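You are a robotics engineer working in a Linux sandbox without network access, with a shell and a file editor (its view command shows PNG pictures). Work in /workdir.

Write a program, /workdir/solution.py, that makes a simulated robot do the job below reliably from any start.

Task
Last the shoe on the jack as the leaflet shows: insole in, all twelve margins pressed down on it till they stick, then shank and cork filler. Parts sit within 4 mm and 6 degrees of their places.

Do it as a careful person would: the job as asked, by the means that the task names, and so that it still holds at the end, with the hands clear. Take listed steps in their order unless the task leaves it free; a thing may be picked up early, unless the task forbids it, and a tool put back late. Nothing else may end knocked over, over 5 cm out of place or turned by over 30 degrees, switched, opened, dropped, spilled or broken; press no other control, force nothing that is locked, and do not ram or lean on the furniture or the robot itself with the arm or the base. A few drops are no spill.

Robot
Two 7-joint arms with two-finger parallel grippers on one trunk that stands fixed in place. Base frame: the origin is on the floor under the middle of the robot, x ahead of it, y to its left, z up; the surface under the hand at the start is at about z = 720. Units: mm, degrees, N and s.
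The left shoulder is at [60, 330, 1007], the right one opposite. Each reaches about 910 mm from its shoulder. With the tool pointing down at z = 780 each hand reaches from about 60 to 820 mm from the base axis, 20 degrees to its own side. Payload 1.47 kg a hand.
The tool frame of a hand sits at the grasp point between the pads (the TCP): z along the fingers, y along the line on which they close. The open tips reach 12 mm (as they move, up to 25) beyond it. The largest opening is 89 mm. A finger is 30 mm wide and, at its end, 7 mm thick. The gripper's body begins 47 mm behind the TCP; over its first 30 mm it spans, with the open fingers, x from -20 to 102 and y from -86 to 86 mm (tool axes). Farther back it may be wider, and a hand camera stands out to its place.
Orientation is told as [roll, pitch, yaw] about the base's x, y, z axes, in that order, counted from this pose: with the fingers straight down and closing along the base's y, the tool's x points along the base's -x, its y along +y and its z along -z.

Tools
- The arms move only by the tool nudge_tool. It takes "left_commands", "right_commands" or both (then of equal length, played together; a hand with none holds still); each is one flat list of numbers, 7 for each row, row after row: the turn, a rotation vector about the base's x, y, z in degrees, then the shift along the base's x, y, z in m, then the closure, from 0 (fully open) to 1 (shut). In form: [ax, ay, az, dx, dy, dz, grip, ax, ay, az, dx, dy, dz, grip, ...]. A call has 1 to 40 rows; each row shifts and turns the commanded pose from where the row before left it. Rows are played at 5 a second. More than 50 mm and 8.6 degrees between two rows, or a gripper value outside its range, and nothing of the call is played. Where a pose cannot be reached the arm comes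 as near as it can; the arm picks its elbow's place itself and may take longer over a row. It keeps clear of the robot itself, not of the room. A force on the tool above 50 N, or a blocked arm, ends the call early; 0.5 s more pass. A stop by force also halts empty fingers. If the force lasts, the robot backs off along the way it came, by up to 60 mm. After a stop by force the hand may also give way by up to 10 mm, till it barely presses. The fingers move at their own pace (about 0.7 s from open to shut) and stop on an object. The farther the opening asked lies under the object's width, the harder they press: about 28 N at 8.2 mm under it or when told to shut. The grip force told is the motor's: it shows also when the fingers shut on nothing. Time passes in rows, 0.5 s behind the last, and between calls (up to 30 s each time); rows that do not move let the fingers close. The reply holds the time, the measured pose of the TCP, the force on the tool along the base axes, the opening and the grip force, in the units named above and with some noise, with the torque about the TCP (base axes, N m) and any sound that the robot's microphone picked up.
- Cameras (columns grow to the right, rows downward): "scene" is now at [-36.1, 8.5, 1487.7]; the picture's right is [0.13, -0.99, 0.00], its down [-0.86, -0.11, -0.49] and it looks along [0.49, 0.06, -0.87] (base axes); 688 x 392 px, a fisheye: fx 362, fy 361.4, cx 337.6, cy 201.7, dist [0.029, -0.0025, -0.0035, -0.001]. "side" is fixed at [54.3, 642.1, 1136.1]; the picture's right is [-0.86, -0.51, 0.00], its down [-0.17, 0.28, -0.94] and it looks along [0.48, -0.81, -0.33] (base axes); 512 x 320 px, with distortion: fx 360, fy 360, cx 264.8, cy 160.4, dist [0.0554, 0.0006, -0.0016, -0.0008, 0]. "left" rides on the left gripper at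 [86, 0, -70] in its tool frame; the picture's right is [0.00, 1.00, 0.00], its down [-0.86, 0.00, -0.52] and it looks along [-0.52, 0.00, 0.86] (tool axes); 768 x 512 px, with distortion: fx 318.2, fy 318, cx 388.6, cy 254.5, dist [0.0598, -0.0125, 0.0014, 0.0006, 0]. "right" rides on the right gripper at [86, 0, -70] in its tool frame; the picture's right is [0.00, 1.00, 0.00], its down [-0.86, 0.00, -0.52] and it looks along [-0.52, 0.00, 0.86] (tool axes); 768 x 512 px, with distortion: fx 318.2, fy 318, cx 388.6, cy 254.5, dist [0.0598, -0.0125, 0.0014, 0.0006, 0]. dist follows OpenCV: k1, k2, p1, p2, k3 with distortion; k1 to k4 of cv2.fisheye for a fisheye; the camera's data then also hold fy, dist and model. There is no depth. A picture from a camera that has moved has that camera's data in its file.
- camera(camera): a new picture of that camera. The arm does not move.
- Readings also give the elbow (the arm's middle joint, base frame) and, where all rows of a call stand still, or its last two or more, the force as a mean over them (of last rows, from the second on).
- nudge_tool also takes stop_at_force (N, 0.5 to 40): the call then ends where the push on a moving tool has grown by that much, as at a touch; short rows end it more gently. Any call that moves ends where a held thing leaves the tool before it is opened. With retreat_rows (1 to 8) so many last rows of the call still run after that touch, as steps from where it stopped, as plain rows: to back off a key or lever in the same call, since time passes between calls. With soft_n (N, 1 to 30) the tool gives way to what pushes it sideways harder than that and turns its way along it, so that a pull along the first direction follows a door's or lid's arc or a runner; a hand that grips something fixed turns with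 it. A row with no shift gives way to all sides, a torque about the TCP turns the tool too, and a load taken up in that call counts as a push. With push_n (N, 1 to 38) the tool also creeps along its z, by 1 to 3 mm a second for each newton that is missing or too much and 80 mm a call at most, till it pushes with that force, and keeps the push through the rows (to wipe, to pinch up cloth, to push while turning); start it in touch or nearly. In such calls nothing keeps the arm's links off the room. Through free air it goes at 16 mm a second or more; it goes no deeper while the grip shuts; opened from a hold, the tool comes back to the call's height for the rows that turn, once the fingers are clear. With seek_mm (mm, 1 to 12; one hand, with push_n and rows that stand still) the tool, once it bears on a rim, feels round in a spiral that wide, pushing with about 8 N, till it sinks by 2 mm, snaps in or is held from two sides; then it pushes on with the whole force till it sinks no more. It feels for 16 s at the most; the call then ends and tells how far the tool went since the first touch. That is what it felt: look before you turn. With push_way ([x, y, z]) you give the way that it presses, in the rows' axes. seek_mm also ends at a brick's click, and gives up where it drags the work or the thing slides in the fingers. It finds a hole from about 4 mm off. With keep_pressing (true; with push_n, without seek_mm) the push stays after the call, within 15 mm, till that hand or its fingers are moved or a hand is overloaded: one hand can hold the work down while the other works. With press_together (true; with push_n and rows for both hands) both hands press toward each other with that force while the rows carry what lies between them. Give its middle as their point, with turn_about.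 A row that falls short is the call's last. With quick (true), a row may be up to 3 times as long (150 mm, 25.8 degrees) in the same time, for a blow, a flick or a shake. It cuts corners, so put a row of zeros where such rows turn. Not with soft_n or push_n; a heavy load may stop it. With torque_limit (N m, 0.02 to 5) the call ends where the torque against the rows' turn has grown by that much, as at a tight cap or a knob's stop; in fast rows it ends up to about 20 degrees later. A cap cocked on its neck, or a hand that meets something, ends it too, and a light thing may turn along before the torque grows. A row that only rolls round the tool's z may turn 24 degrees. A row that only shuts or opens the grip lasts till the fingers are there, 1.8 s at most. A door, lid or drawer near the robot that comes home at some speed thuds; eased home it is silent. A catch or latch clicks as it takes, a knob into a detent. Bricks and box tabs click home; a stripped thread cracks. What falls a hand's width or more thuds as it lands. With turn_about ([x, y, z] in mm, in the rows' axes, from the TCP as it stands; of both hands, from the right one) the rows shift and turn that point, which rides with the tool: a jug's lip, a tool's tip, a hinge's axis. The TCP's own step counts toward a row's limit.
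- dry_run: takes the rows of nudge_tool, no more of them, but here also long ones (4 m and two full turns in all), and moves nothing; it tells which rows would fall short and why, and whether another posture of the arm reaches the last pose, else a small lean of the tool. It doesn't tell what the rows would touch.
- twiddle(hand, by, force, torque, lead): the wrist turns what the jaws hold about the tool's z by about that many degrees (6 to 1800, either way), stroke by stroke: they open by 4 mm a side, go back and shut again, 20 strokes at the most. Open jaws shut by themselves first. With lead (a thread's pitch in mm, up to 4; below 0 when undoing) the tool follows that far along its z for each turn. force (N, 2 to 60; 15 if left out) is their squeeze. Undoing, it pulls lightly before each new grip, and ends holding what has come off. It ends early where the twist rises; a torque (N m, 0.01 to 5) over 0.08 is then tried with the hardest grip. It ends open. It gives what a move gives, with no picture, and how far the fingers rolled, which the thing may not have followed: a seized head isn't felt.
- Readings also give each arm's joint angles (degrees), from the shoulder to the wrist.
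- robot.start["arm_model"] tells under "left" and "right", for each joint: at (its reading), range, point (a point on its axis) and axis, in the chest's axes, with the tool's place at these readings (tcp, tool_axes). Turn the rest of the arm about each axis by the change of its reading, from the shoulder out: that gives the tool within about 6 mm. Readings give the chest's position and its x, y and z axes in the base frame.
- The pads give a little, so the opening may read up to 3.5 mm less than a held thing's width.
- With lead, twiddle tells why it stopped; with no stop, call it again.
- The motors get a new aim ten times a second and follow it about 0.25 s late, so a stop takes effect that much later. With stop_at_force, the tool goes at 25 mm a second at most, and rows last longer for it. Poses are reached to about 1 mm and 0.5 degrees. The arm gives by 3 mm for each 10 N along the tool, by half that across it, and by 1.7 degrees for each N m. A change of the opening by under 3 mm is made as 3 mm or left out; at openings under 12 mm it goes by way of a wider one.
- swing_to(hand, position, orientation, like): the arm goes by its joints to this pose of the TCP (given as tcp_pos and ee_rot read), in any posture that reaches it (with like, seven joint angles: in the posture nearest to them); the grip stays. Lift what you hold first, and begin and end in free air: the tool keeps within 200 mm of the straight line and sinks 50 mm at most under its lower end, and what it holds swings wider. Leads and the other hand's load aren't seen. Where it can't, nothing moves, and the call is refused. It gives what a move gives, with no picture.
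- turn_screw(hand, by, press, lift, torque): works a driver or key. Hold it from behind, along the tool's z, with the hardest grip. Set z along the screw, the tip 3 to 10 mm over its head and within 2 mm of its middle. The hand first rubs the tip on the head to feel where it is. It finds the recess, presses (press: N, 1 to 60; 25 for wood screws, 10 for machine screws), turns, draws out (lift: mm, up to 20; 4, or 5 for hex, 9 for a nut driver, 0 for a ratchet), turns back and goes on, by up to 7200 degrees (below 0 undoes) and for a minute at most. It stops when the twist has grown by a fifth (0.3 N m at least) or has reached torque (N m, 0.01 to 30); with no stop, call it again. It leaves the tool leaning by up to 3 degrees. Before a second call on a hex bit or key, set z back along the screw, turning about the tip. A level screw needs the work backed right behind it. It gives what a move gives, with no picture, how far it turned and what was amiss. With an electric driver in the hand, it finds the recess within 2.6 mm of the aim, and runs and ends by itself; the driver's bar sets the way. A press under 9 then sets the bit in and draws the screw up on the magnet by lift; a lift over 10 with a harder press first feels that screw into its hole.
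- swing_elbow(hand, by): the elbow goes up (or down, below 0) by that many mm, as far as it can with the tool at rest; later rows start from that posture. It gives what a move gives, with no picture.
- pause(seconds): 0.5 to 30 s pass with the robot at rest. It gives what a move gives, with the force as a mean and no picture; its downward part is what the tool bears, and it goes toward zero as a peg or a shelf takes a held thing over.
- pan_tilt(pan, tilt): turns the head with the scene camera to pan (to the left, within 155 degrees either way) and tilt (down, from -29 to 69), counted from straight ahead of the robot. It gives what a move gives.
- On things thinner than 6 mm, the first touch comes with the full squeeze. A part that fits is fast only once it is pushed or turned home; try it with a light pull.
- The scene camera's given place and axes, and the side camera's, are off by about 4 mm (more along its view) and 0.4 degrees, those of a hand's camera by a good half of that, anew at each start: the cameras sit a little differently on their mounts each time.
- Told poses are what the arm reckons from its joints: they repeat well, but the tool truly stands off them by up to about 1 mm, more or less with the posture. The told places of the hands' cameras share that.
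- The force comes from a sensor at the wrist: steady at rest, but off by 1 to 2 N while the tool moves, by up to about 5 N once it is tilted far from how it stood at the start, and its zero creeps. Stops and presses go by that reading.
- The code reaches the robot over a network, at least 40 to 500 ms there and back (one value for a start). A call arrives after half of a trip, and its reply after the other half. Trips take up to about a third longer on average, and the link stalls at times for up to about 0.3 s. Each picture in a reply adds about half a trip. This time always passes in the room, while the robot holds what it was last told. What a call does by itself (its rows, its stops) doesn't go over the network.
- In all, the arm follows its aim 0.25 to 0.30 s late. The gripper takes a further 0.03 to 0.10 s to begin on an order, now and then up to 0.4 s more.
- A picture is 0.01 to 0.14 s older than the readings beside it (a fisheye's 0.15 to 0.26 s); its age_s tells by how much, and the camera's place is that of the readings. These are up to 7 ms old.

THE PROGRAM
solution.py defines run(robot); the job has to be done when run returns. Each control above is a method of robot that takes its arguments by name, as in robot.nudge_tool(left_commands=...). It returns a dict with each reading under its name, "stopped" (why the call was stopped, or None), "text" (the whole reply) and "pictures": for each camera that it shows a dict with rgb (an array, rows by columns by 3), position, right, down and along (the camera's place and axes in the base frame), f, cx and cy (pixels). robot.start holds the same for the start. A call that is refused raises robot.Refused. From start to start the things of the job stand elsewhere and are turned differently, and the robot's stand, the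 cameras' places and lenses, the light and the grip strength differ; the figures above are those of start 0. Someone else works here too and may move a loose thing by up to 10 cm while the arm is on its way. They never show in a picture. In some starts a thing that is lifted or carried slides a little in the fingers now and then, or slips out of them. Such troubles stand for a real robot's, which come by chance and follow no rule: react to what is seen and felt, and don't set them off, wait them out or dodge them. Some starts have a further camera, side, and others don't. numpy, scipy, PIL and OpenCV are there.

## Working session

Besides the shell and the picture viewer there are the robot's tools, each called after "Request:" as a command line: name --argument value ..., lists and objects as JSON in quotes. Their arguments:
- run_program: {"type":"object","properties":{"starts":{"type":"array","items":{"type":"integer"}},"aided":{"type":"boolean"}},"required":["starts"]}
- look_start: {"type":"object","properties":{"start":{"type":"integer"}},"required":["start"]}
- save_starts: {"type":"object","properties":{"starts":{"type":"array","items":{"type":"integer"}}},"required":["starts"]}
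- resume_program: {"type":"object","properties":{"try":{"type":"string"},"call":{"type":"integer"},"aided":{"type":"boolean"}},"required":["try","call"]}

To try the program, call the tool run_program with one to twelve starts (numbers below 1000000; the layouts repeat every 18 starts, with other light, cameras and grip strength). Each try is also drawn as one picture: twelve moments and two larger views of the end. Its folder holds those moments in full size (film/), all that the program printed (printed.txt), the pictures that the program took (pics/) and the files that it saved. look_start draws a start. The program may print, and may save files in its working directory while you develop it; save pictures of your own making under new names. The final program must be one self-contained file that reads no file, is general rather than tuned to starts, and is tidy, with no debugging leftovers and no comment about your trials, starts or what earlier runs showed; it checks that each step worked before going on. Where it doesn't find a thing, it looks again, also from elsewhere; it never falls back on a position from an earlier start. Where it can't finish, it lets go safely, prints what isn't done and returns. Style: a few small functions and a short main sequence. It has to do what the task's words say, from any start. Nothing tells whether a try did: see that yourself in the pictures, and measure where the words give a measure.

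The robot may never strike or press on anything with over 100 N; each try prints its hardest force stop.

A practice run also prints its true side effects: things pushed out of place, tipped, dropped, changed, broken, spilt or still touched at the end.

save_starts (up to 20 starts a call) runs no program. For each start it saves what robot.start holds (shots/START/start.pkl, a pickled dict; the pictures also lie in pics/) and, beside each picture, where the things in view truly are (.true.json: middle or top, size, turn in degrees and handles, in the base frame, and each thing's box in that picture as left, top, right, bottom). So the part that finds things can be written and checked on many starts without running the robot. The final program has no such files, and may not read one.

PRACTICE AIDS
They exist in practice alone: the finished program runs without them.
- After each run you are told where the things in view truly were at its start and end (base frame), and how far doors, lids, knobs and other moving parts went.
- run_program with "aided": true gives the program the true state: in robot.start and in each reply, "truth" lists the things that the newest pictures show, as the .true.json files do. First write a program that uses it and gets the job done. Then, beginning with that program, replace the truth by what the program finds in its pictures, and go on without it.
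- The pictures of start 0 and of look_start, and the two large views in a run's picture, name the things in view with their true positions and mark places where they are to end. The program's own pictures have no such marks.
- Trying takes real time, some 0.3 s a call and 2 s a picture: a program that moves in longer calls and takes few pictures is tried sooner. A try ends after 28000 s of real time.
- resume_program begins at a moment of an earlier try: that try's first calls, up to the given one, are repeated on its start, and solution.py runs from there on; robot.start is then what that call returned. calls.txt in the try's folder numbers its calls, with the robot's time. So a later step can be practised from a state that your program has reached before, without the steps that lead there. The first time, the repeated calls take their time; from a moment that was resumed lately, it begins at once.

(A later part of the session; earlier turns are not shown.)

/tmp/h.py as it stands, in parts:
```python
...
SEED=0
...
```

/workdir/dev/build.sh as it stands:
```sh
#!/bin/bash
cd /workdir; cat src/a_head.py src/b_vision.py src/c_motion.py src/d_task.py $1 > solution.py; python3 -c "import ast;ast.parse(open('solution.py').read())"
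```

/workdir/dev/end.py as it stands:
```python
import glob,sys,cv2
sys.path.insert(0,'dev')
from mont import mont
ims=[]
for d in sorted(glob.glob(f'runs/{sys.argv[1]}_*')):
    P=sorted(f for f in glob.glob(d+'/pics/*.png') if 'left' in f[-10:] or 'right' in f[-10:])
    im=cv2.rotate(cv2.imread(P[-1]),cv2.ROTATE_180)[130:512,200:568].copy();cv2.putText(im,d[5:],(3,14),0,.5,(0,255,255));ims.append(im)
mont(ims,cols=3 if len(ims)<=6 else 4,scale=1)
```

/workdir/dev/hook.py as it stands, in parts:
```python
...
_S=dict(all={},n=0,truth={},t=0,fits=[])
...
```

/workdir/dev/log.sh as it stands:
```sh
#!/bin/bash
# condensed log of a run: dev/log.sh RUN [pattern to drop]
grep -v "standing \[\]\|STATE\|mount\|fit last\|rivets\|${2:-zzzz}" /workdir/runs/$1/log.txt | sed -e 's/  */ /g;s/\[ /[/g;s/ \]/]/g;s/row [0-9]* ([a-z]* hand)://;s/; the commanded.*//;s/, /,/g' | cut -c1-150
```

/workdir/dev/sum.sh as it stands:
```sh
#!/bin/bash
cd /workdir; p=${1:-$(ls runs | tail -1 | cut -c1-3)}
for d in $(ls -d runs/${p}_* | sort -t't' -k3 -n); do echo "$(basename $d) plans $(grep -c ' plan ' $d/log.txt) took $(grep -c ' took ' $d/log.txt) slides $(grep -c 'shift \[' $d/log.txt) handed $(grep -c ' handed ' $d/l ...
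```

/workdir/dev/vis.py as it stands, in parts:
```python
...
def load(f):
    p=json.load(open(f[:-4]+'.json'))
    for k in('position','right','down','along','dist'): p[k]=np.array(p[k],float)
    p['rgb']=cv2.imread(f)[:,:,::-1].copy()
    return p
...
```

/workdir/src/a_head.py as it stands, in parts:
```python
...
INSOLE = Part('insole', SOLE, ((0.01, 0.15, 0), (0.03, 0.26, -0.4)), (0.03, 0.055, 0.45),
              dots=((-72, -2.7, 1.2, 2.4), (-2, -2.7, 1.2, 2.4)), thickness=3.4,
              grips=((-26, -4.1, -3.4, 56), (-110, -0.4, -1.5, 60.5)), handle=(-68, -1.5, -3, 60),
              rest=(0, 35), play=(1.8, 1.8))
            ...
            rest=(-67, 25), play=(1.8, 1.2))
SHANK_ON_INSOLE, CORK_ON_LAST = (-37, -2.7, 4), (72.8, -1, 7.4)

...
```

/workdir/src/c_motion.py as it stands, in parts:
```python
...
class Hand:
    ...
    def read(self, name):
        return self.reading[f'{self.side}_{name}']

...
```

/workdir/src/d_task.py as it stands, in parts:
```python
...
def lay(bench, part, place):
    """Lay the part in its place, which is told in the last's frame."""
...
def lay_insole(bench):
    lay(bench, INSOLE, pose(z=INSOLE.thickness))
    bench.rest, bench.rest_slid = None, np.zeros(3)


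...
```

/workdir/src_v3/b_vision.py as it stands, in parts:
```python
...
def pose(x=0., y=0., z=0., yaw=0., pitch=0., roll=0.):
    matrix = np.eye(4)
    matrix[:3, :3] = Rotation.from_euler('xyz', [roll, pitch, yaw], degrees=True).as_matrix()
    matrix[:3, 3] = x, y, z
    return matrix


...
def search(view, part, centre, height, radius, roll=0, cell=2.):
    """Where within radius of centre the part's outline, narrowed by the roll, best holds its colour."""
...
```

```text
truly, parts that move: jack shoe inner waist margin turns from 0 (shut) to 102 (open) degrees: 102 at the start, -0 to 102 on the way, 0.5 at the end; jack shoe inner quarter margin turns from 0 (shut) to 102 (open) degrees: 102 at the start, -0 to 102 on the way, 0.5 at the end; jack shoe inner ball margin turns from 0 (shut) to 102 (open) degrees: 102 at the start, -0 to 102 on the way, 0.5 at the end; jack shoe outer waist margin turns from 0 (shut) to 102 (open) degrees: 102 at the start, -0 to 102 on the way, 0.5 at the end; jack shoe inner heel corner margin turns from 0 (shut) to 102 (open) degrees: 102 at the start, -0 to 102.6 on the way, 0.5 at the end; jack shoe outer quarter margin turns from 0 (shut) to 102 (open) degrees: 102 at the start, -0 to 102 on the way, 0.5 at the end; jack shoe outer ball margin turns from 0 (shut) to 102 (open) degrees: 102 at the start, -0 to 102 on the way, 0.5 at the end; jack shoe inner toe margin turns from 0 (shut) to 102 (open) degrees: 102 at the start, -0 to 102 on the way, 0.5 at the end
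[]

start 10022: the program ran to its end; ended at 340 s after 217 calls; force stops 0; side effects: none; picture: runs/034_start10022/film.png
truly, at the start (base frame, mm): riveted insole board middle [457.0, 43.0, 754.0], turned -7.0 degrees; wooden shank middle [365.0, -178.0, 752.0], turned -26.0 degrees; cork filler middle [497.0, -244.0, 752.0], turned -26.0 degrees; jack shoe inner ball margin middle [512.0, -28.0, 849.0], turned to 102.0 degrees (shut 0.0, open 102.0); jack shoe inner waist margin middle [443.0, -42.0, 848.0], turned to 102.0 degrees (shut 0.0, open 102.0); jack shoe inner quarter margin middle [379.0, -41.0, 847.0], turned to 102.0 degrees (shut 0.0, open 102.0); jack shoe inner toe margin middle [575.0, -36.0, 847.0], turned to 102.0 degrees (shut 0.0, open 102.0); jack shoe inner heel corner margin middle [334.0, -44.0, 847.0], turned to 102.0 degrees (shut 0.0, open 102.0); jack shoe outer waist margin middle [443.0, -115.0, 847.0], turned to 102.0 degrees (shut 0.0, open 102.0); jack shoe heel back margin middle [316.0, -75.0, 847.0], turned to 102.0 degrees (shut 0.0, open 102.0); jack shoe outer quarter margin middle [379.0, -111.0, 846.0], turned to 102.0 degrees (shut 0.0, open 102.0); jack shoe outer ball margin middle [514.0, -124.0, 848.0], turned to 102.0 degrees (shut 0.0, open 102.0); jack shoe toe tip margin middle [608.0, -72.0, 846.0], turned to 102.0 degrees (shut 0.0, open 102.0); jack shoe outer heel corner margin middle [334.0, -105.0, 847.0], turned to 102.0 degrees (shut 0.0, open 102.0); insole rest middle [457.0, 44.0, 735.0], turned -7.0 degrees; jack shoe outer toe margin middle [575.0, -108.0, 847.0], turned to 102.0 degrees (shut 0.0, open 102.0)
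truly, at the end (base frame, mm): riveted insole board middle [462.0, -75.0, 838.0], turned -1.0 degrees; wooden shank middle [426.0, -77.0, 839.0], turned -1.0 degrees; cork filler middle [537.0, -76.0, 839.0], turned 0.0 degrees; jack shoe outer quarter margin middle [379.0, -98.0, 839.0], turned to 0.5 degrees (shut 0.0, open 102.0); jack shoe outer heel corner margin middle [341.0, -93.0, 839.0], turned to 0.5 degrees (shut 0.0, open 102.0); jack shoe outer waist margin middle [444.0, -102.0, 839.0], turned to 0.5 degrees (shut 0.0, open 102.0); jack shoe heel back margin middle [330.0, -75.0, 839.0], turned to 0.5 degrees (shut 0.0, open 102.0); jack shoe inner heel corner margin middle [341.0, -57.0, 839.0], turned to 0.5 degrees (shut 0.0, open 102.0); filler rest middle [437.0, -214.0, 735.0], turned -27.0 degrees; jack shoe inner quarter margin middle [378.0, -54.0, 839.0], turned to 0.5 degrees (shut 0.0, open 102.0); jack shoe outer ball margin middle [514.0, -109.0, 839.0], turned to 0.5 degrees (shut 0.0, open 102.0); jack shoe inner waist margin middle [444.0, -57.0, 839.0], turned to 0.5 degrees (shut 0.0, open 102.0); lasted black shoe middle [565.0, 540.0, 786.0], turned -90.0 degrees; jack shoe outer toe margin middle [570.0, -97.0, 839.0], turned to 0.5 degrees (shut 0.0, open 102.0); jack shoe inner ball margin middle [515.0, -43.0, 839.0], turned to 0.5 degrees (shut 0.0, open 102.0); soling cradle middle [565.0, 540.0, 754.0], turned -90.0 degrees
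truly, parts that move: jack shoe inner ball margin turns from 0 (shut) to 102 (open) degrees: 102 at the start, -0 to 102 on the way, 0.5 at the end; jack shoe inner waist margin turns from 0 (shut) to 102 (open) degrees: 102 at the start, -0 to 105.8 on the way, 0.5 at the end; jack shoe inner quarter margin turns from 0 (shut) to 102 (open) degrees: 102 at the start, -0 to 102 on the way, 0.5 at the end; jack shoe inner toe margin turns from 0 (shut) to 102 (open) degrees: 102 at the start, -0 to 102 on the way, 0.5 at the end; jack shoe inner heel corner margin turns from 0 (shut) to 102 (open) degrees: 102 at the start, -0 to 102 on the way, 0.5 at the end; jack shoe outer waist margin turns from 0 (shut) to 102 (open) degrees: 102 at the start, -0 to 107.7 on the way, 0.5 at the end; jack shoe heel back margin turns from 0 (shut) to 102 (open) degrees: 102 at the start, 0 to 102 on the way, 0.5 at the end; jack shoe outer quarter margin turns from 0 (shut) to 102 (open) degrees: 102 at the start, -0 to 102 on the way, 0.5 at the end
[]

start 10023: the program ran to its end; ended at 351 s after 208 calls; force stops 0; side effects: none; picture: runs/034_start10023/film.png
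truly, at the start (base frame, mm): riveted insole board middle [417.0, 132.0, 754.0], turned 7.0 degrees; wooden shank middle [397.0, -172.0, 752.0], turned -16.0 degrees; cork filler middle [538.0, -214.0, 752.0], turned -16.0 degrees; jack shoe inner quarter margin middle [379.0, -41.0, 847.0], turned to 102.0 degrees (shut 0.0, open 102.0); jack shoe inner waist margin middle [443.0, -42.0, 848.0], turned to 102.0 degrees (shut 0.0, open 102.0); jack shoe inner heel corner margin middle [334.0, -44.0, 847.0], turned to 102.0 degrees (shut 0.0, open 102.0); jack shoe heel back margin middle [316.0, -75.0, 847.0], turned to 102.0 degrees (shut 0.0, open 102.0); jack shoe inner ball margin middle [512.0, -28.0, 849.0], turned to 102.0 degrees (shut 0.0, open 102.0); jack shoe outer quarter margin middle [379.0, -111.0, 846.0], turned to 102.0 degrees (shut 0.0, open 102.0); jack shoe outer heel corner margin middle [334.0, -105.0, 847.0], turned to 102.0 degrees (shut 0.0, open 102.0); jack shoe outer waist margin middle [443.0, -115.0, 847.0], turned to 102.0 degrees (shut 0.0, open 102.0); jack shoe inner toe margin middle [575.0, -36.0, 847.0], turned to 102.0 degrees (shut 0.0, open 102.0); jack shoe outer ball margin middle [514.0, -124.0, 848.0], turned to 102.0 degrees (shut 0.0, open 102.0); jack shoe outer toe margin middle [575.0, -108.0, 847.0], turned to 102.0 degrees (shut 0.0, open 102.0); jack shoe toe tip margin middle [608.0, -72.0, 846.0], turned to 102.0 degrees (shut 0.0, open 102.0); insole rest middle [417.0, 132.0, 735.0], turned 7.0 degrees
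truly, at the end (base frame, mm): riveted insole board middle [461.0, -76.0, 838.0], turned -1.0 degrees; wooden shank middle [424.0, -77.0, 839.0], turned -1.0 degrees; cork filler middle [534.0, -77.0, 839.0], turned -1.0 degrees; jack shoe outer quarter margin middle [379.0, -98.0, 839.0], turned to 0.5 degrees (shut 0.0, open 102.0); jack shoe outer heel corner margin middle [341.0, -93.0, 839.0], turned to 0.5 degrees (shut 0.0, open 102.0); jack shoe outer waist margin middle [444.0, -102.0, 839.0], turned to 0.5 degrees (shut 0.0, open 102.0); jack shoe heel back margin middle [330.0, -75.0, 839.0], turned to 0.5 degrees (shut 0.0, open 102.0); jack shoe inner heel corner margin middle [341.0, -57.0, 839.0], turned to 0.5 degrees (shut 0.0, open 102.0); jack shoe inner quarter margin middle [378.0, -54.0, 839.0], turned to 0.5 degrees (shut 0.0, open 102.0); jack shoe outer ball margin middle [514.0, -109.0, 839.0], turned to 0.5 degrees (shut 0.0, open 102.0); jack shoe inner waist margin middle [444.0, -57.0, 839.0], turned to 0.5 degrees (shut 0.0, open 102.0); filler rest middle [474.0, -194.0, 735.0], turned -16.0 degrees; insole rest middle [417.0, 133.0, 735.0], turned 6.0 degrees; lasted black shoe middle [565.0, 540.0, 786.0], turned -90.0 degrees; jack shoe outer toe margin middle [570.0, -97.0, 839.0], turned to 0.5 degrees (shut 0.0, open 102.0); jack shoe inner ball margin middle [515.0, -43.0, 839.0], turned to 0.5 degrees (shut 0.0, open 102.0)
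truly, parts that move: jack shoe inner quarter margin turns from 0 (shut) to 102 (open) degrees: 102 at the start, -0 to 102 on the way, 0.5 at the end; jack shoe inner waist margin turns from 0 (shut) to 102 (open) degrees: 102 at the start, -0 to 110.9 on the way, 0.5 at the end; jack shoe inner heel corner margin turns from 0 (shut) to 102 (open) degrees: 102 at the start, -0 to 102 on the way, 0.5 at the end; jack shoe heel back margin turns from 0 (shut) to 102 (open) degrees: 102 at the start, -0 to 102 on the way, 0.5 at the end; jack shoe inner ball margin turns from 0 (shut) to 102 (open) degrees: 102 at the start, -0 to 102 on the way, 0.5 at the end; jack shoe outer quarter margin turns from 0 (shut) to 102 (open) degrees: 102 at the start, -0 to 102 on the way, 0.5 at the end; jack shoe outer heel corner margin turns from 0 (shut) to 102 (open) degrees: 102 at the start, -0 to 102 on the way, 0.5 at the end; jack shoe outer waist margin turns from 0 (shut) to 102 (open) degrees: 102 at the start, -0 to 107.8 on the way, 0.5 at the end
[]

start 10024: the program ran to its end; ended at 324 s after 208 calls; force stops 0; side effects: none; picture: runs/034_start10024/film.png
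truly, at the start (base frame, mm): riveted insole board middle [516.0, 160.0, 754.0], turned 16.0 degrees; wooden shank middle [429.0, -146.0, 752.0], turned -24.0 degrees; cork filler middle [563.0, -206.0, 752.0], turned -24.0 degrees; jack shoe inner quarter margin middle [429.0, 9.0, 847.0], turned to 102.0 degrees (shut 0.0, open 102.0); jack shoe inner waist margin middle [493.0, 8.0, 848.0], turned to 102.0 degrees (shut 0.0, open 102.0); jack shoe inner heel corner margin middle [384.0, 6.0, 847.0], turned to 102.0 degrees (shut 0.0, open 102.0); jack shoe inner ball margin middle [562.0, 22.0, 849.0], turned to 102.0 degrees (shut 0.0, open 102.0); jack shoe outer waist margin middle [493.0, -65.0, 847.0], turned to 102.0 degrees (shut 0.0, open 102.0); jack shoe outer quarter margin middle [428.0, -61.0, 846.0], turned to 102.0 degrees (shut 0.0, open 102.0); jack shoe heel back margin middle [366.0, -25.0, 847.0], turned to 102.0 degrees (shut 0.0, open 102.0); jack shoe outer heel corner margin middle [384.0, -55.0, 847.0], turned to 102.0 degrees (shut 0.0, open 102.0); jack shoe outer ball margin middle [564.0, -74.0, 848.0], turned to 102.0 degrees (shut 0.0, open 102.0); jack shoe inner toe margin middle [625.0, 14.0, 847.0], turned to 102.0 degrees (shut 0.0, open 102.0); filler rest middle [502.0, -179.0, 735.0], turned -24.0 degrees; jack shoe outer toe margin middle [625.0, -58.0, 847.0], turned to 102.0 degrees (shut 0.0, open 102.0); insole rest middle [516.0, 161.0, 735.0], turned 16.0 degrees
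truly, at the end (base frame, mm): riveted insole board middle [511.0, -25.0, 838.0], turned 0.0 degrees; wooden shank middle [474.0, -27.0, 839.0], turned 0.0 degrees; cork filler middle [586.0, -27.0, 839.0], turned -1.0 degrees; jack shoe outer heel corner margin middle [391.0, -43.0, 839.0], turned to 0.5 degrees (shut 0.0, open 102.0); jack shoe outer quarter margin middle [429.0, -48.0, 839.0], turned to 0.5 degrees (shut 0.0, open 102.0); jack shoe heel back margin middle [380.0, -25.0, 839.0], turned to 0.5 degrees (shut 0.0, open 102.0); jack shoe outer waist margin middle [494.0, -52.0, 839.0], turned to 0.5 degrees (shut 0.0, open 102.0); filler rest middle [502.0, -179.0, 735.0], turned -24.0 degrees; jack shoe inner heel corner margin middle [391.0, -7.0, 839.0], turned to 0.5 degrees (shut 0.0, open 102.0); insole rest middle [516.0, 160.0, 735.0], turned 17.0 degrees; jack shoe inner quarter margin middle [428.0, -4.0, 839.0], turned to 0.5 degrees (shut 0.0, open 102.0); jack shoe outer ball margin middle [564.0, -59.0, 839.0], turned to 0.5 degrees (shut 0.0, open 102.0); jack shoe inner waist margin middle [494.0, -7.0, 839.0], turned to 0.5 degrees (shut 0.0, open 102.0)
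truly, parts that move: jack shoe inner quarter margin turns from 0 (shut) to 102 (open) degrees: 102 at the start, -0 to 102 on the way, 0.5 at the end; jack shoe inner waist margin turns from 0 (shut) to 102 (open) degrees: 102 at the start, -0 to 113.3 on the way, 0.5 at the end; jack shoe inner heel corner margin turns from 0 (shut) to 102 (open) degrees: 102 at the start, -0 to 102 on the way, 0.5 at the end; jack shoe inner ball margin turns from 0 (shut) to 102 (open) degrees: 102 at the start, -0 to 102 on the way, 0.5 at the end; jack shoe outer waist margin turns from 0 (shut) to 102 (open) degrees: 102 at the start, -0 to 119.3 on the way, 0.5 at the end; jack shoe outer quarter margin turns from 0 (shut) to 102 (open) degrees: 102 at the start, -0 to 102 on the way, 0.5 at the end; jack shoe heel back margin turns from 0 (shut) to 102 (open) degrees: 102 at the start, -0 to 102 on the way, 0.5 at the end; jack shoe outer heel corner margin turns from 0 (shut) to 102 (open) degrees: 102 at the start, -0 to 102 on the way, 0.5 at the end
[]

start 10025: the program ran to its end; ended at 326 s after 208 calls; force stops 0; side effects: none; picture: runs/034_start10025/film.png
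truly, at the start (base frame, mm): riveted insole board middle [445.0, 53.0, 754.0], turned -6.0 degrees; wooden shank middle [330.0, -318.0, 752.0], turned 14.0 degrees; cork filler middle [473.0, -283.0, 752.0], turned 14.0 degrees; jack shoe inner ball margin middle [512.0, -78.0, 849.0], turned to 102.0 degrees (shut 0.0, open 102.0); jack shoe inner waist margin middle [443.0, -93.0, 848.0], turned to 102.0 degrees (shut 0.0, open 102.0); jack shoe inner quarter margin middle [379.0, -91.0, 847.0], turned to 102.0 degrees (shut 0.0, open 102.0); jack shoe inner toe margin middle [575.0, -86.0, 847.0], turned to 102.0 degrees (shut 0.0, open 102.0); jack shoe inner heel corner margin middle [334.0, -94.0, 847.0], turned to 102.0 degrees (shut 0.0, open 102.0); jack shoe outer waist margin middle [443.0, -165.0, 847.0], turned to 102.0 degrees (shut 0.0, open 102.0); jack shoe outer quarter margin middle [378.0, -161.0, 846.0], turned to 102.0 degrees (shut 0.0, open 102.0); jack shoe outer ball margin middle [514.0, -174.0, 848.0], turned to 102.0 degrees (shut 0.0, open 102.0); jack shoe toe tip margin middle [608.0, -122.0, 846.0], turned to 102.0 degrees (shut 0.0, open 102.0); jack shoe heel back margin middle [316.0, -125.0, 847.0], turned to 102.0 degrees (shut 0.0, open 102.0); jack shoe outer toe margin middle [575.0, -159.0, 847.0], turned to 102.0 degrees (shut 0.0, open 102.0); jack shoe outer heel corner margin middle [334.0, -155.0, 847.0], turned to 102.0 degrees (shut 0.0, open 102.0); insole rest middle [445.0, 54.0, 735.0], turned -6.0 degrees
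truly, at the end (base frame, mm): riveted insole board middle [461.0, -126.0, 838.0], turned -1.0 degrees; wooden shank middle [424.0, -127.0, 839.0], turned -1.0 degrees; cork filler middle [536.0, -126.0, 839.0], turned 0.0 degrees; jack shoe outer heel corner margin middle [341.0, -143.0, 839.0], turned to 0.5 degrees (shut 0.0, open 102.0); jack shoe outer quarter margin middle [379.0, -149.0, 839.0], turned to 0.5 degrees (shut 0.0, open 102.0); jack shoe heel back margin middle [330.0, -125.0, 839.0], turned to 0.5 degrees (shut 0.0, open 102.0); jack shoe outer waist margin middle [444.0, -152.0, 839.0], turned to 0.5 degrees (shut 0.0, open 102.0); jack shoe inner heel corner margin middle [341.0, -107.0, 839.0], turned to 0.5 degrees (shut 0.0, open 102.0); jack shoe inner quarter margin middle [378.0, -104.0, 839.0], turned to 0.5 degrees (shut 0.0, open 102.0); filler rest middle [408.0, -299.0, 735.0], turned 14.0 degrees; jack shoe outer ball margin middle [514.0, -160.0, 839.0], turned to 0.5 degrees (shut 0.0, open 102.0); jack shoe inner waist margin middle [444.0, -107.0, 839.0], turned to 0.5 degrees (shut 0.0, open 102.0); lasted black shoe middle [565.0, 490.0, 786.0], turned -90.0 degrees; jack shoe outer toe margin middle [570.0, -147.0, 839.0], turned to 0.5 degrees (shut 0.0, open 102.0); jack shoe inner ball margin middle [515.0, -93.0, 839.0], turned to 0.5 degrees (shut 0.0, open 102.0); jack shoe inner toe margin middle [570.0, -98.0, 839.0], turned to 0.5 degrees (shut 0.0, open 102.0)
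truly, parts that move: jack shoe inner ball margin turns from 0 (shut) to 102 (open) degrees: 102 at the start, -0 to 102 on the way, 0.5 at the end; jack shoe inner waist margin turns from 0 (shut) to 102 (open) degrees: 102 at the start, -0 to 107.3 on the way, 0.5 at the end; jack shoe inner quarter margin turns from 0 (shut) to 102 (open) degrees: 102 at the start, -0 to 102 on the way, 0.5 at the end; jack shoe inner toe margin turns from 0 (shut) to 102 (open) degrees: 102 at the start, -0 to 102 on the way, 0.5 at the end; jack shoe inner heel corner margin turns from 0 (shut) to 102 (open) degrees: 102 at the start, -0 to 102 on the way, 0.5 at the end; jack shoe outer waist margin turns from 0 (shut) to 102 (open) degrees: 102 at the start, -0 to 105.5 on the way, 0.5 at the end; jack shoe outer quarter margin turns from 0 (shut) to 102 (open) degrees: 102 at the start, -0 to 102 on the way, 0.5 at the end; jack shoe outer ball margin turns from 0 (shut) to 102 (open) degrees: 102 at the start, -0 to 102 on the way, 0.5 at the end
[]
```

```bash
cd /workdir; bash dev/sum.sh 034; cat > /tmp/q.py <<'E'
import re,glob,numpy as np,pickle
np.set_printoptions(precision=1,suppress=True,linewidth=200,floatmode='fixed')
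T={10008:(462.5,-25,463,-25,426,-26,534,-28),10009:(412.5,-25,412,-25,375,-27,486,-27),10010:(412.5,-75,412,-75,376,-77,484,-78),10011:(412.5,-75,413,-75,376,-77,485,-77),10014:(412.5,-25,410,-25,373,-27,485,-28),10016:(512.5,-25,510,-26,474,-27,585,-28),10018:(462.5,25,461,25,424,23,535,22),10021:(412.5,-25.3,410,-25,373,-27,485,-27),10022:(462.5,-75,462,-75,426,-77,537,-76),10023:(462.5,-75,461,-76,424,-77,534,-77),10024:(512.5,-25,511,-25,474,-27,586,-27),10025:(462.5,-125.3,461,-126,424,-127,536,-126),
10012:(562.5,25,563,26,526,23,635,24),10013:(462.5,75,461,74,423,73,535,73),10017:(562.5,25,564,25,527,23,636,24),10019:(412.5,25,412,25,375,23,485,24)}
R=[]
for s,t in T.items():
    d=glob.glob(f'runs/03[34]_start{s}')[0];L=open(d+'/log.txt').read().split('\n')
    num=lambda l:np.array([float(x) for x in re.search(r'\[(.*?)\]',l).group(1).split()])
    ins={}
    for i,l in enumerate(L):
        if ' settle ' in l: ins[l.split()[2]]=num([x for x in L[:i] if ' refit ' in x][-1])[:2]
    riv=num([l for l in L if ' rivets ' in l][0])[:2]
    st=pickle.load(open(d+'/states.pkl','rb'));st=st[min(st)];c=np.array(t[:2])
    r=np.r_[st['hands'][0]['shoe'][:2,3]-c,st['hands'][1]['shoe'][:2,3]-c,ins['insole'],riv,np.array(t[2:4])-c,ins['shank'],np.array(t[4:6])-c-[-37,0],ins['cork'],np.array(t[6:8])-c-[72.8,0]]
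    R.append(r);print(s,*[r[i:i+2] for i in range(0,18,2)])
R=np.array(R);print('      Lshoe Rshoe insp riv TRUEins inspS TRUEs inspC TRUEc')
for r in(R.mean(0),R.std(0)): print('     ',*[r[i:i+2] for i in range(0,18,2)])
E
python3 /tmp/q.py
```

```text
034_start10008 plans 5 took 3 slides 2 handed 0 fix 0 short 0 lost 0  
034_start10009 plans 3 took 3 slides 0 handed 0 fix 1 short 0 lost 0  
034_start10010 plans 4 took 3 slides 1 handed 0 fix 1 short 0 lost 0  
034_start10011 plans 3 took 3 slides 0 handed 0 fix 0 short 0 lost 0  
034_start10014 plans 4 took 3 slides 1 handed 0 fix 0 short 0 lost 0  
034_start10016 plans 3 took 3 slides 0 handed 0 fix 1 short 0 lost 0  
034_start10018 plans 3 took 3 slides 0 handed 0 fix 1 short 0 lost 0  
034_start10021 plans 3 took 3 slides 0 handed 0 fix 0 short 0 lost 0  
034_start10022 plans 3 took 3 slides 0 handed 0 fix 1 short 0 lost 0  
034_start10023 plans 3 took 3 slides 0 handed 0 fix 0 short 0 lost 0  
034_start10024 plans 3 took 3 slides 0 handed 0 fix 0 short 0 lost 0  
034_start10025 plans 3 took 3 slides 0 handed 0 fix 0 short 0 lost 0  
10008 [ 0.9 -0.8] [-1.8 -0.8] [0.3 0.7] [0.1 1.2] [0.5 0.0] [0.3 0.5] [ 0.5 -1.0] [-0.3 -0.6] [-1.3 -3.0]
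10009 [-0.6 -1.2] [-0.1 -0.4] [-0.3  0.0] [-0.7  0.2] [-0.5  0.0] [0.2 0.4] [-0.5 -2.0] [-0.1 -0.3] [ 0.7 -2.0]
10010 [ 0.2 -0.6] [-1.4 -0.9] [0.2 0.3] [0.4 1.0] [-0.5  0.0] [0.5 0.3] [ 0.5 -2.0] [-0.5 -1.0] [-1.3 -3.0]
10011 [-0.2 -0.1] [-0.8 -0.6] [1.0 0.0] [0.3 0.6] [0.5 0.0] [1.2 0.5] [ 0.5 -2.0] [ 0.5 -0.2] [-0.3 -2.0]
10014 [-2.0  0.1] [-0.4 -1.2] [0.3 0.3] [-2.5  1.3] [-2.5  0.0] [0.5 0.6] [-2.5 -2.0] [-0.1 -0.8] [-0.3 -3.0]
10016 [-1.0  0.6] [-1.1 -1.1] [-1.4 -0.3] [-2.4  0.5] [-2.5 -1.0] [1.0 0.2] [-1.5 -2.0] [ 0.0 -1.1] [-0.3 -3.0]
10018 [-1.2 -0.6] [-0.3 -1.0] [-0.4  0.1] [-2.1  0.5] [-1.5  0.0] [0.7 0.1] [-1.5 -2.0] [ 0.1 -1.2] [-0.3 -3.0]
10021 [-0.0 -0.1] [ 0.3 -0.1] [-1.5  0.2] [-2.7  0.6] [-2.5  0.3] [0.2 0.4] [-2.5 -1.7] [-0.8 -1.1] [-0.3 -1.7]
10022 [ 0.1 -1.3] [0.3 0.0] [-0.0  0.4] [-0.9  0.9] [-0.5  0.0] [0.6 0.3] [ 0.5 -2.0] [0.6 0.0] [ 1.7 -1.0]
10023 [-0.7 -0.7] [-0.3 -1.6] [-0.9 -0.1] [-1.6  0.1] [-1.5 -1.0] [0.8 1.0] [-1.5 -2.0] [-0.4 -0.6] [-1.3 -2.0]
10024 [-0.3  0.6] [1.3 0.0] [0.5 0.3] [-2.2  0.9] [-1.5  0.0] [-0.9  0.6] [-1.5 -2.0] [ 0.4 -0.2] [ 0.7 -2.0]
10025 [-1.7 -0.5] [0.0 0.6] [ 0.9 -0.3] [-1.9 -0.5] [-1.5 -0.7] [0.4 0.4] [-1.5 -1.7] [ 0.3 -0.5] [ 0.7 -0.7]
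10012 [0.2 0.1] [-0.6 -0.5] [0.8 0.7] [0.7 1.7] [0.5 1.0] [0.1 0.1] [ 0.5 -2.0] [0.0 0.6] [-0.3 -1.0]
10013 [0.4 0.0] [-0.3 -0.2] [-0.1  0.2] [-1.7 -0.1] [-1.5 -1.0] [-0.5  0.9] [-2.5 -2.0] [-0.2 -1.0] [-0.3 -2.0]
10017 [ 0.8 -0.0] [ 0.5 -0.2] [0.9 0.5] [-0.0  0.7] [1.5 0.0] [ 1.0 -0.3] [ 1.5 -2.0] [ 0.4 -0.4] [ 0.7 -1.0]
10019 [-0.4 -0.4] [-0.8 -0.4] [ 0.6 -0.2] [-1.0  0.2] [-0.5  0.0] [1.2 0.8] [-0.5 -2.0] [ 0.0 -0.3] [-0.3 -1.0]
      Lshoe Rshoe insp riv TRUEins inspS TRUEs inspC TRUEc
      [-0.3 -0.3] [-0.3 -0.5] [0.1 0.2] [-1.1  0.6] [-0.9 -0.2] [0.5 0.4] [-0.8 -1.9] [-0.0 -0.5] [-0.1 -2.0]
      [0.8 0.5] [0.7 0.5] [0.8 0.3] [1.1 0.5] [1.2 0.5] [0.6 0.3] [1.2 0.3] [0.4 0.5] [0.8 0.8]
```

View /workdir/runs/034_start10010/film.png

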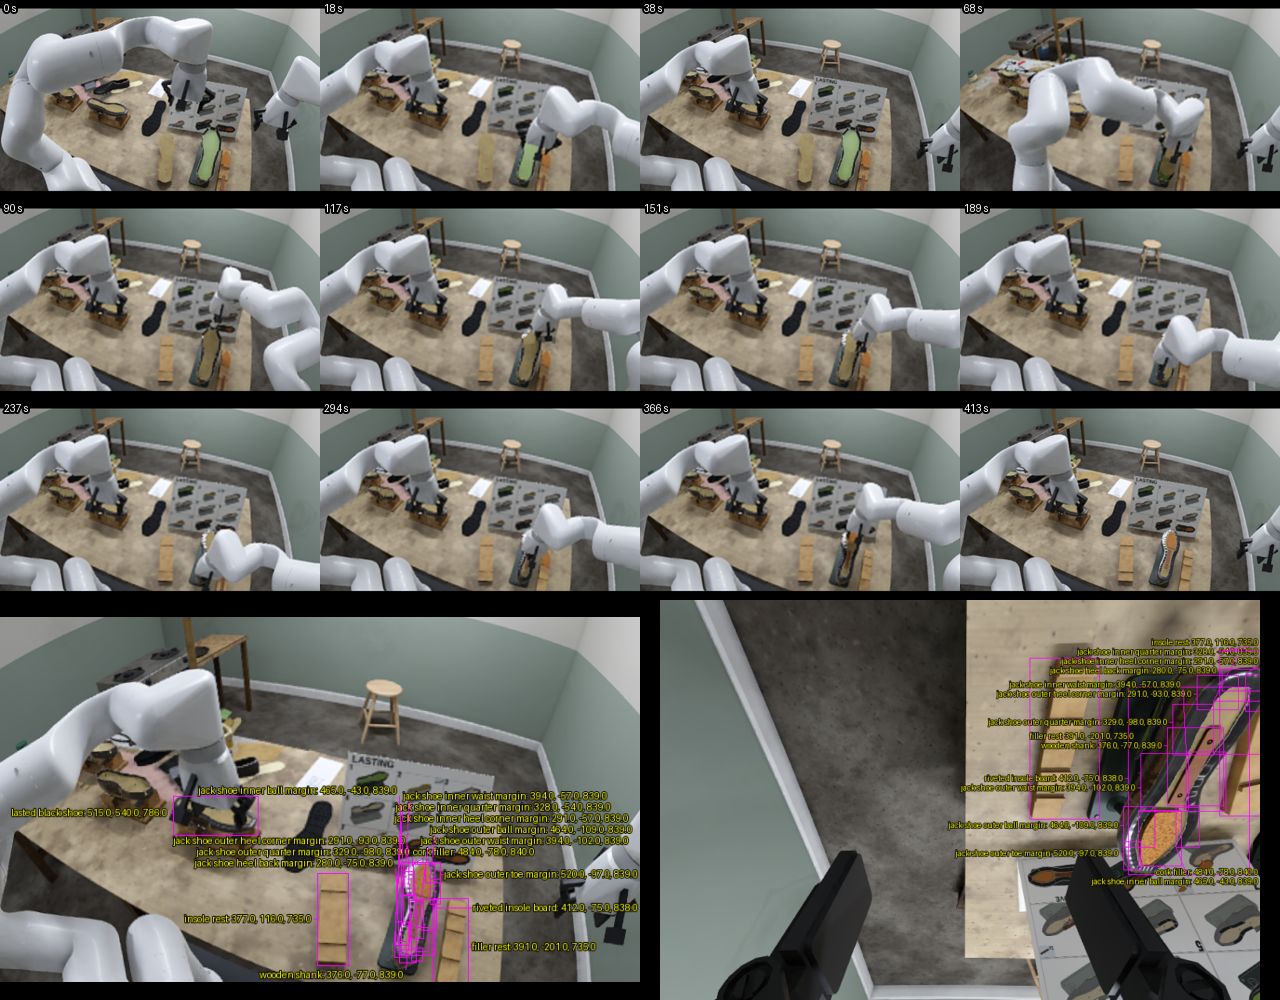

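```bash
cd /workdir && cat > dev/big.py <<'E'
import re,glob,sys,numpy as np
for d in sorted(glob.glob(f'runs/{sys.argv[1]}_*')):
    L=open(d+'/log.txt').read().split('\n');out=[]
    for i,l in enumerate(L):
        if ' refit ' in l:
            m=re.search(r'\[(.*?)\]',l)
            if not m: out.append(l);continue
            v=np.array([float(x) for x in m.group(1).split()])
            if ' settle ' not in L[i+1] and ' rub ' not in L[i+1] and 'touch' not in L[i+1] and (np.hypot(*v[:2])>2.8 or abs(v[2])>2 or abs(v[3])>2 or abs(v[4])>3): out.append(re.sub(' +',' ',l))
        elif any(k in l for k in('heard','left the tool','passed its','None shares','False','Not done','handed','SHORT')) or ('standing' in l and '[]' not in l) or ('took' in l and 'None' in l): out.append(re.sub(' +',' ',l)[:130])
    print(d[5:],*out,sep='\n   ')
E
python3 dev/big.py 034
```

```text
034_start10008
034_start10009
034_start10010
034_start10011
034_start10014
034_start10016
   185 refit cork filler [-0.9 0.8 2.6 0.1 0.7 0.7]
034_start10018
034_start10021
034_start10022
034_start10023
034_start10024
034_start10025
   192 refit cork filler [-8.2 -0.3 -0.4 0.1 0.2 0.2]
```

```bash
cd /workdir && bash dev/log.sh 034_start10025 | tail -22
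```

```text
172 fit shank [424. -127.3 840.5 -0.5 -0. -0.6] share 0.97 
172 refit shank [0.4 0.4 -0.9 -0.1 -0. -0.6]
172 settle shank True
181 recognise cork filler up [472.9 -282.3 753.6 14.5 0.5 -1.7] shares 1.00 0.74 2 
182 plan right -7 0 shift None at [11.9 -156.5 14.5] clear 50.0 
185 fit cork filler [474. -282.4 753.4 14.3 0.3 0.7] share 0.97 
185 refit cork filler [1.1 -0.4 -0.2 -0.2 -0.2 2.4]
190 fit cork filler [474.3 -283.1 772.5 14. 0.7 0.] share 0.88 
190 refit cork filler [0.8 -0.1 0.1 -0.3 -0. -0.6]
190 took cork filler w 47.2 [7.4 -0.7 -12.2 -2.6 0.4 0.]
192 fit cork filler [527.6 -125.8 876.8 0.5 0.1 -0.1] share 0.95 
192 refit cork filler [-8.2 -0.3 -0.4 0.1 0.2 0.2]
194 fit cork filler [535.7 -125.7 857.4 0.1 -0.1 0.5] share 0.94 
194 refit cork filler [0.4 -0.6 -0.4 -0.1 -0.2 0.1]
 195 t 305.8 right [536.1,-124.5,863.6] [-0.4,-0.4,2.6] F [0.3,-0.5,0.7] w 46.8  touch 
197 put cork filler True place [535.3 -125.5 841.4 0.1 0. 0.]
 200 t 316.5 right [535.6,-125.6,865.6] [-0.2,0.1,2.7] F [0.3,-0.3,0.2] w 0.0  touch 
 201 t 319.1 right [536.0,-125.4,865.6] [-0.2,0.0,2.7] F [-1.3,-1.6,4.4] w 0.0 
202 rub [535.3 -125.5 866.4 2.6 0. 0.] 4 None
205 fit cork filler [535.7 -126.1 840.2 0.3 -0.7 1.9] share 0.98 
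205 refit cork filler [0.3 -0.5 -1.2 0.2 -0.7 1.9]
205 settle cork filler True
```

```bash
cd /workdir; python3 - <<'E'
def sub(f,a,b):
    s=open(f).read();assert s.count(a)==1,(f,a,s.count(a));open(f,'w').write(s.replace(a,b))
A,B,C,D=('src/'+n for n in('a_head.py','b_vision.py','c_motion.py','d_task.py'))
sub(A,"SHANK_ON_INSOLE, CORK_ON_LAST = (-37, -2.7, 4), (72.8, -1, 7.4)","\n# Where the parts are laid. Folding the toe margins pushes the insole back a little.\nINSOLE_ON_LAST, SHANK_ON_INSOLE, CORK_ON_LAST = (0.7, 0, 3.4), (-37, -2.7, 4), (72.8, 0.3, 7.4)")
sub(D,"lay(bench, INSOLE, pose(z=INSOLE.thickness))","lay(bench, INSOLE, pose(*INSOLE_ON_LAST))")
E
cat > dev/late.py <<'E'

# ---- simulated late slides: the last in-hand fit of a part's first carry is falsified
_put1=put;_refit1=refit;_late={'insole':1,'shank':1,'cork filler':1};_cnt=[None]
def put(hand,part,held,place):
    _cnt[0]=0 if _late[part.name] else None;_late[part.name]=0
    _S['seed']=int(abs(sum(hand.robot.start['left_joint angles']))*10)
    try: return _put1(hand,part,held,place)
    finally: _cnt[0]=None
def refit(view,part,guess):
    r=_refit1(view,part,guess)
    if _cnt[0] is not None and r is not None:
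        _cnt[0]+=1
        if _cnt[0]==2:
            rng=np.random.default_rng(_S['seed']+len(part.name)+SEED);dx=rng.choice([-1,1])*rng.uniform(3.5,10)
            print(_S['n'],'DROP late slide',part.name,round(dx,1));r=r@pose(-dx)
    return r
E
(cat dev/hook.py; echo SEED=0; cat dev/late.py) > /tmp/h.py; bash dev/build.sh /tmp/h.py
```

```text
(no output)
```

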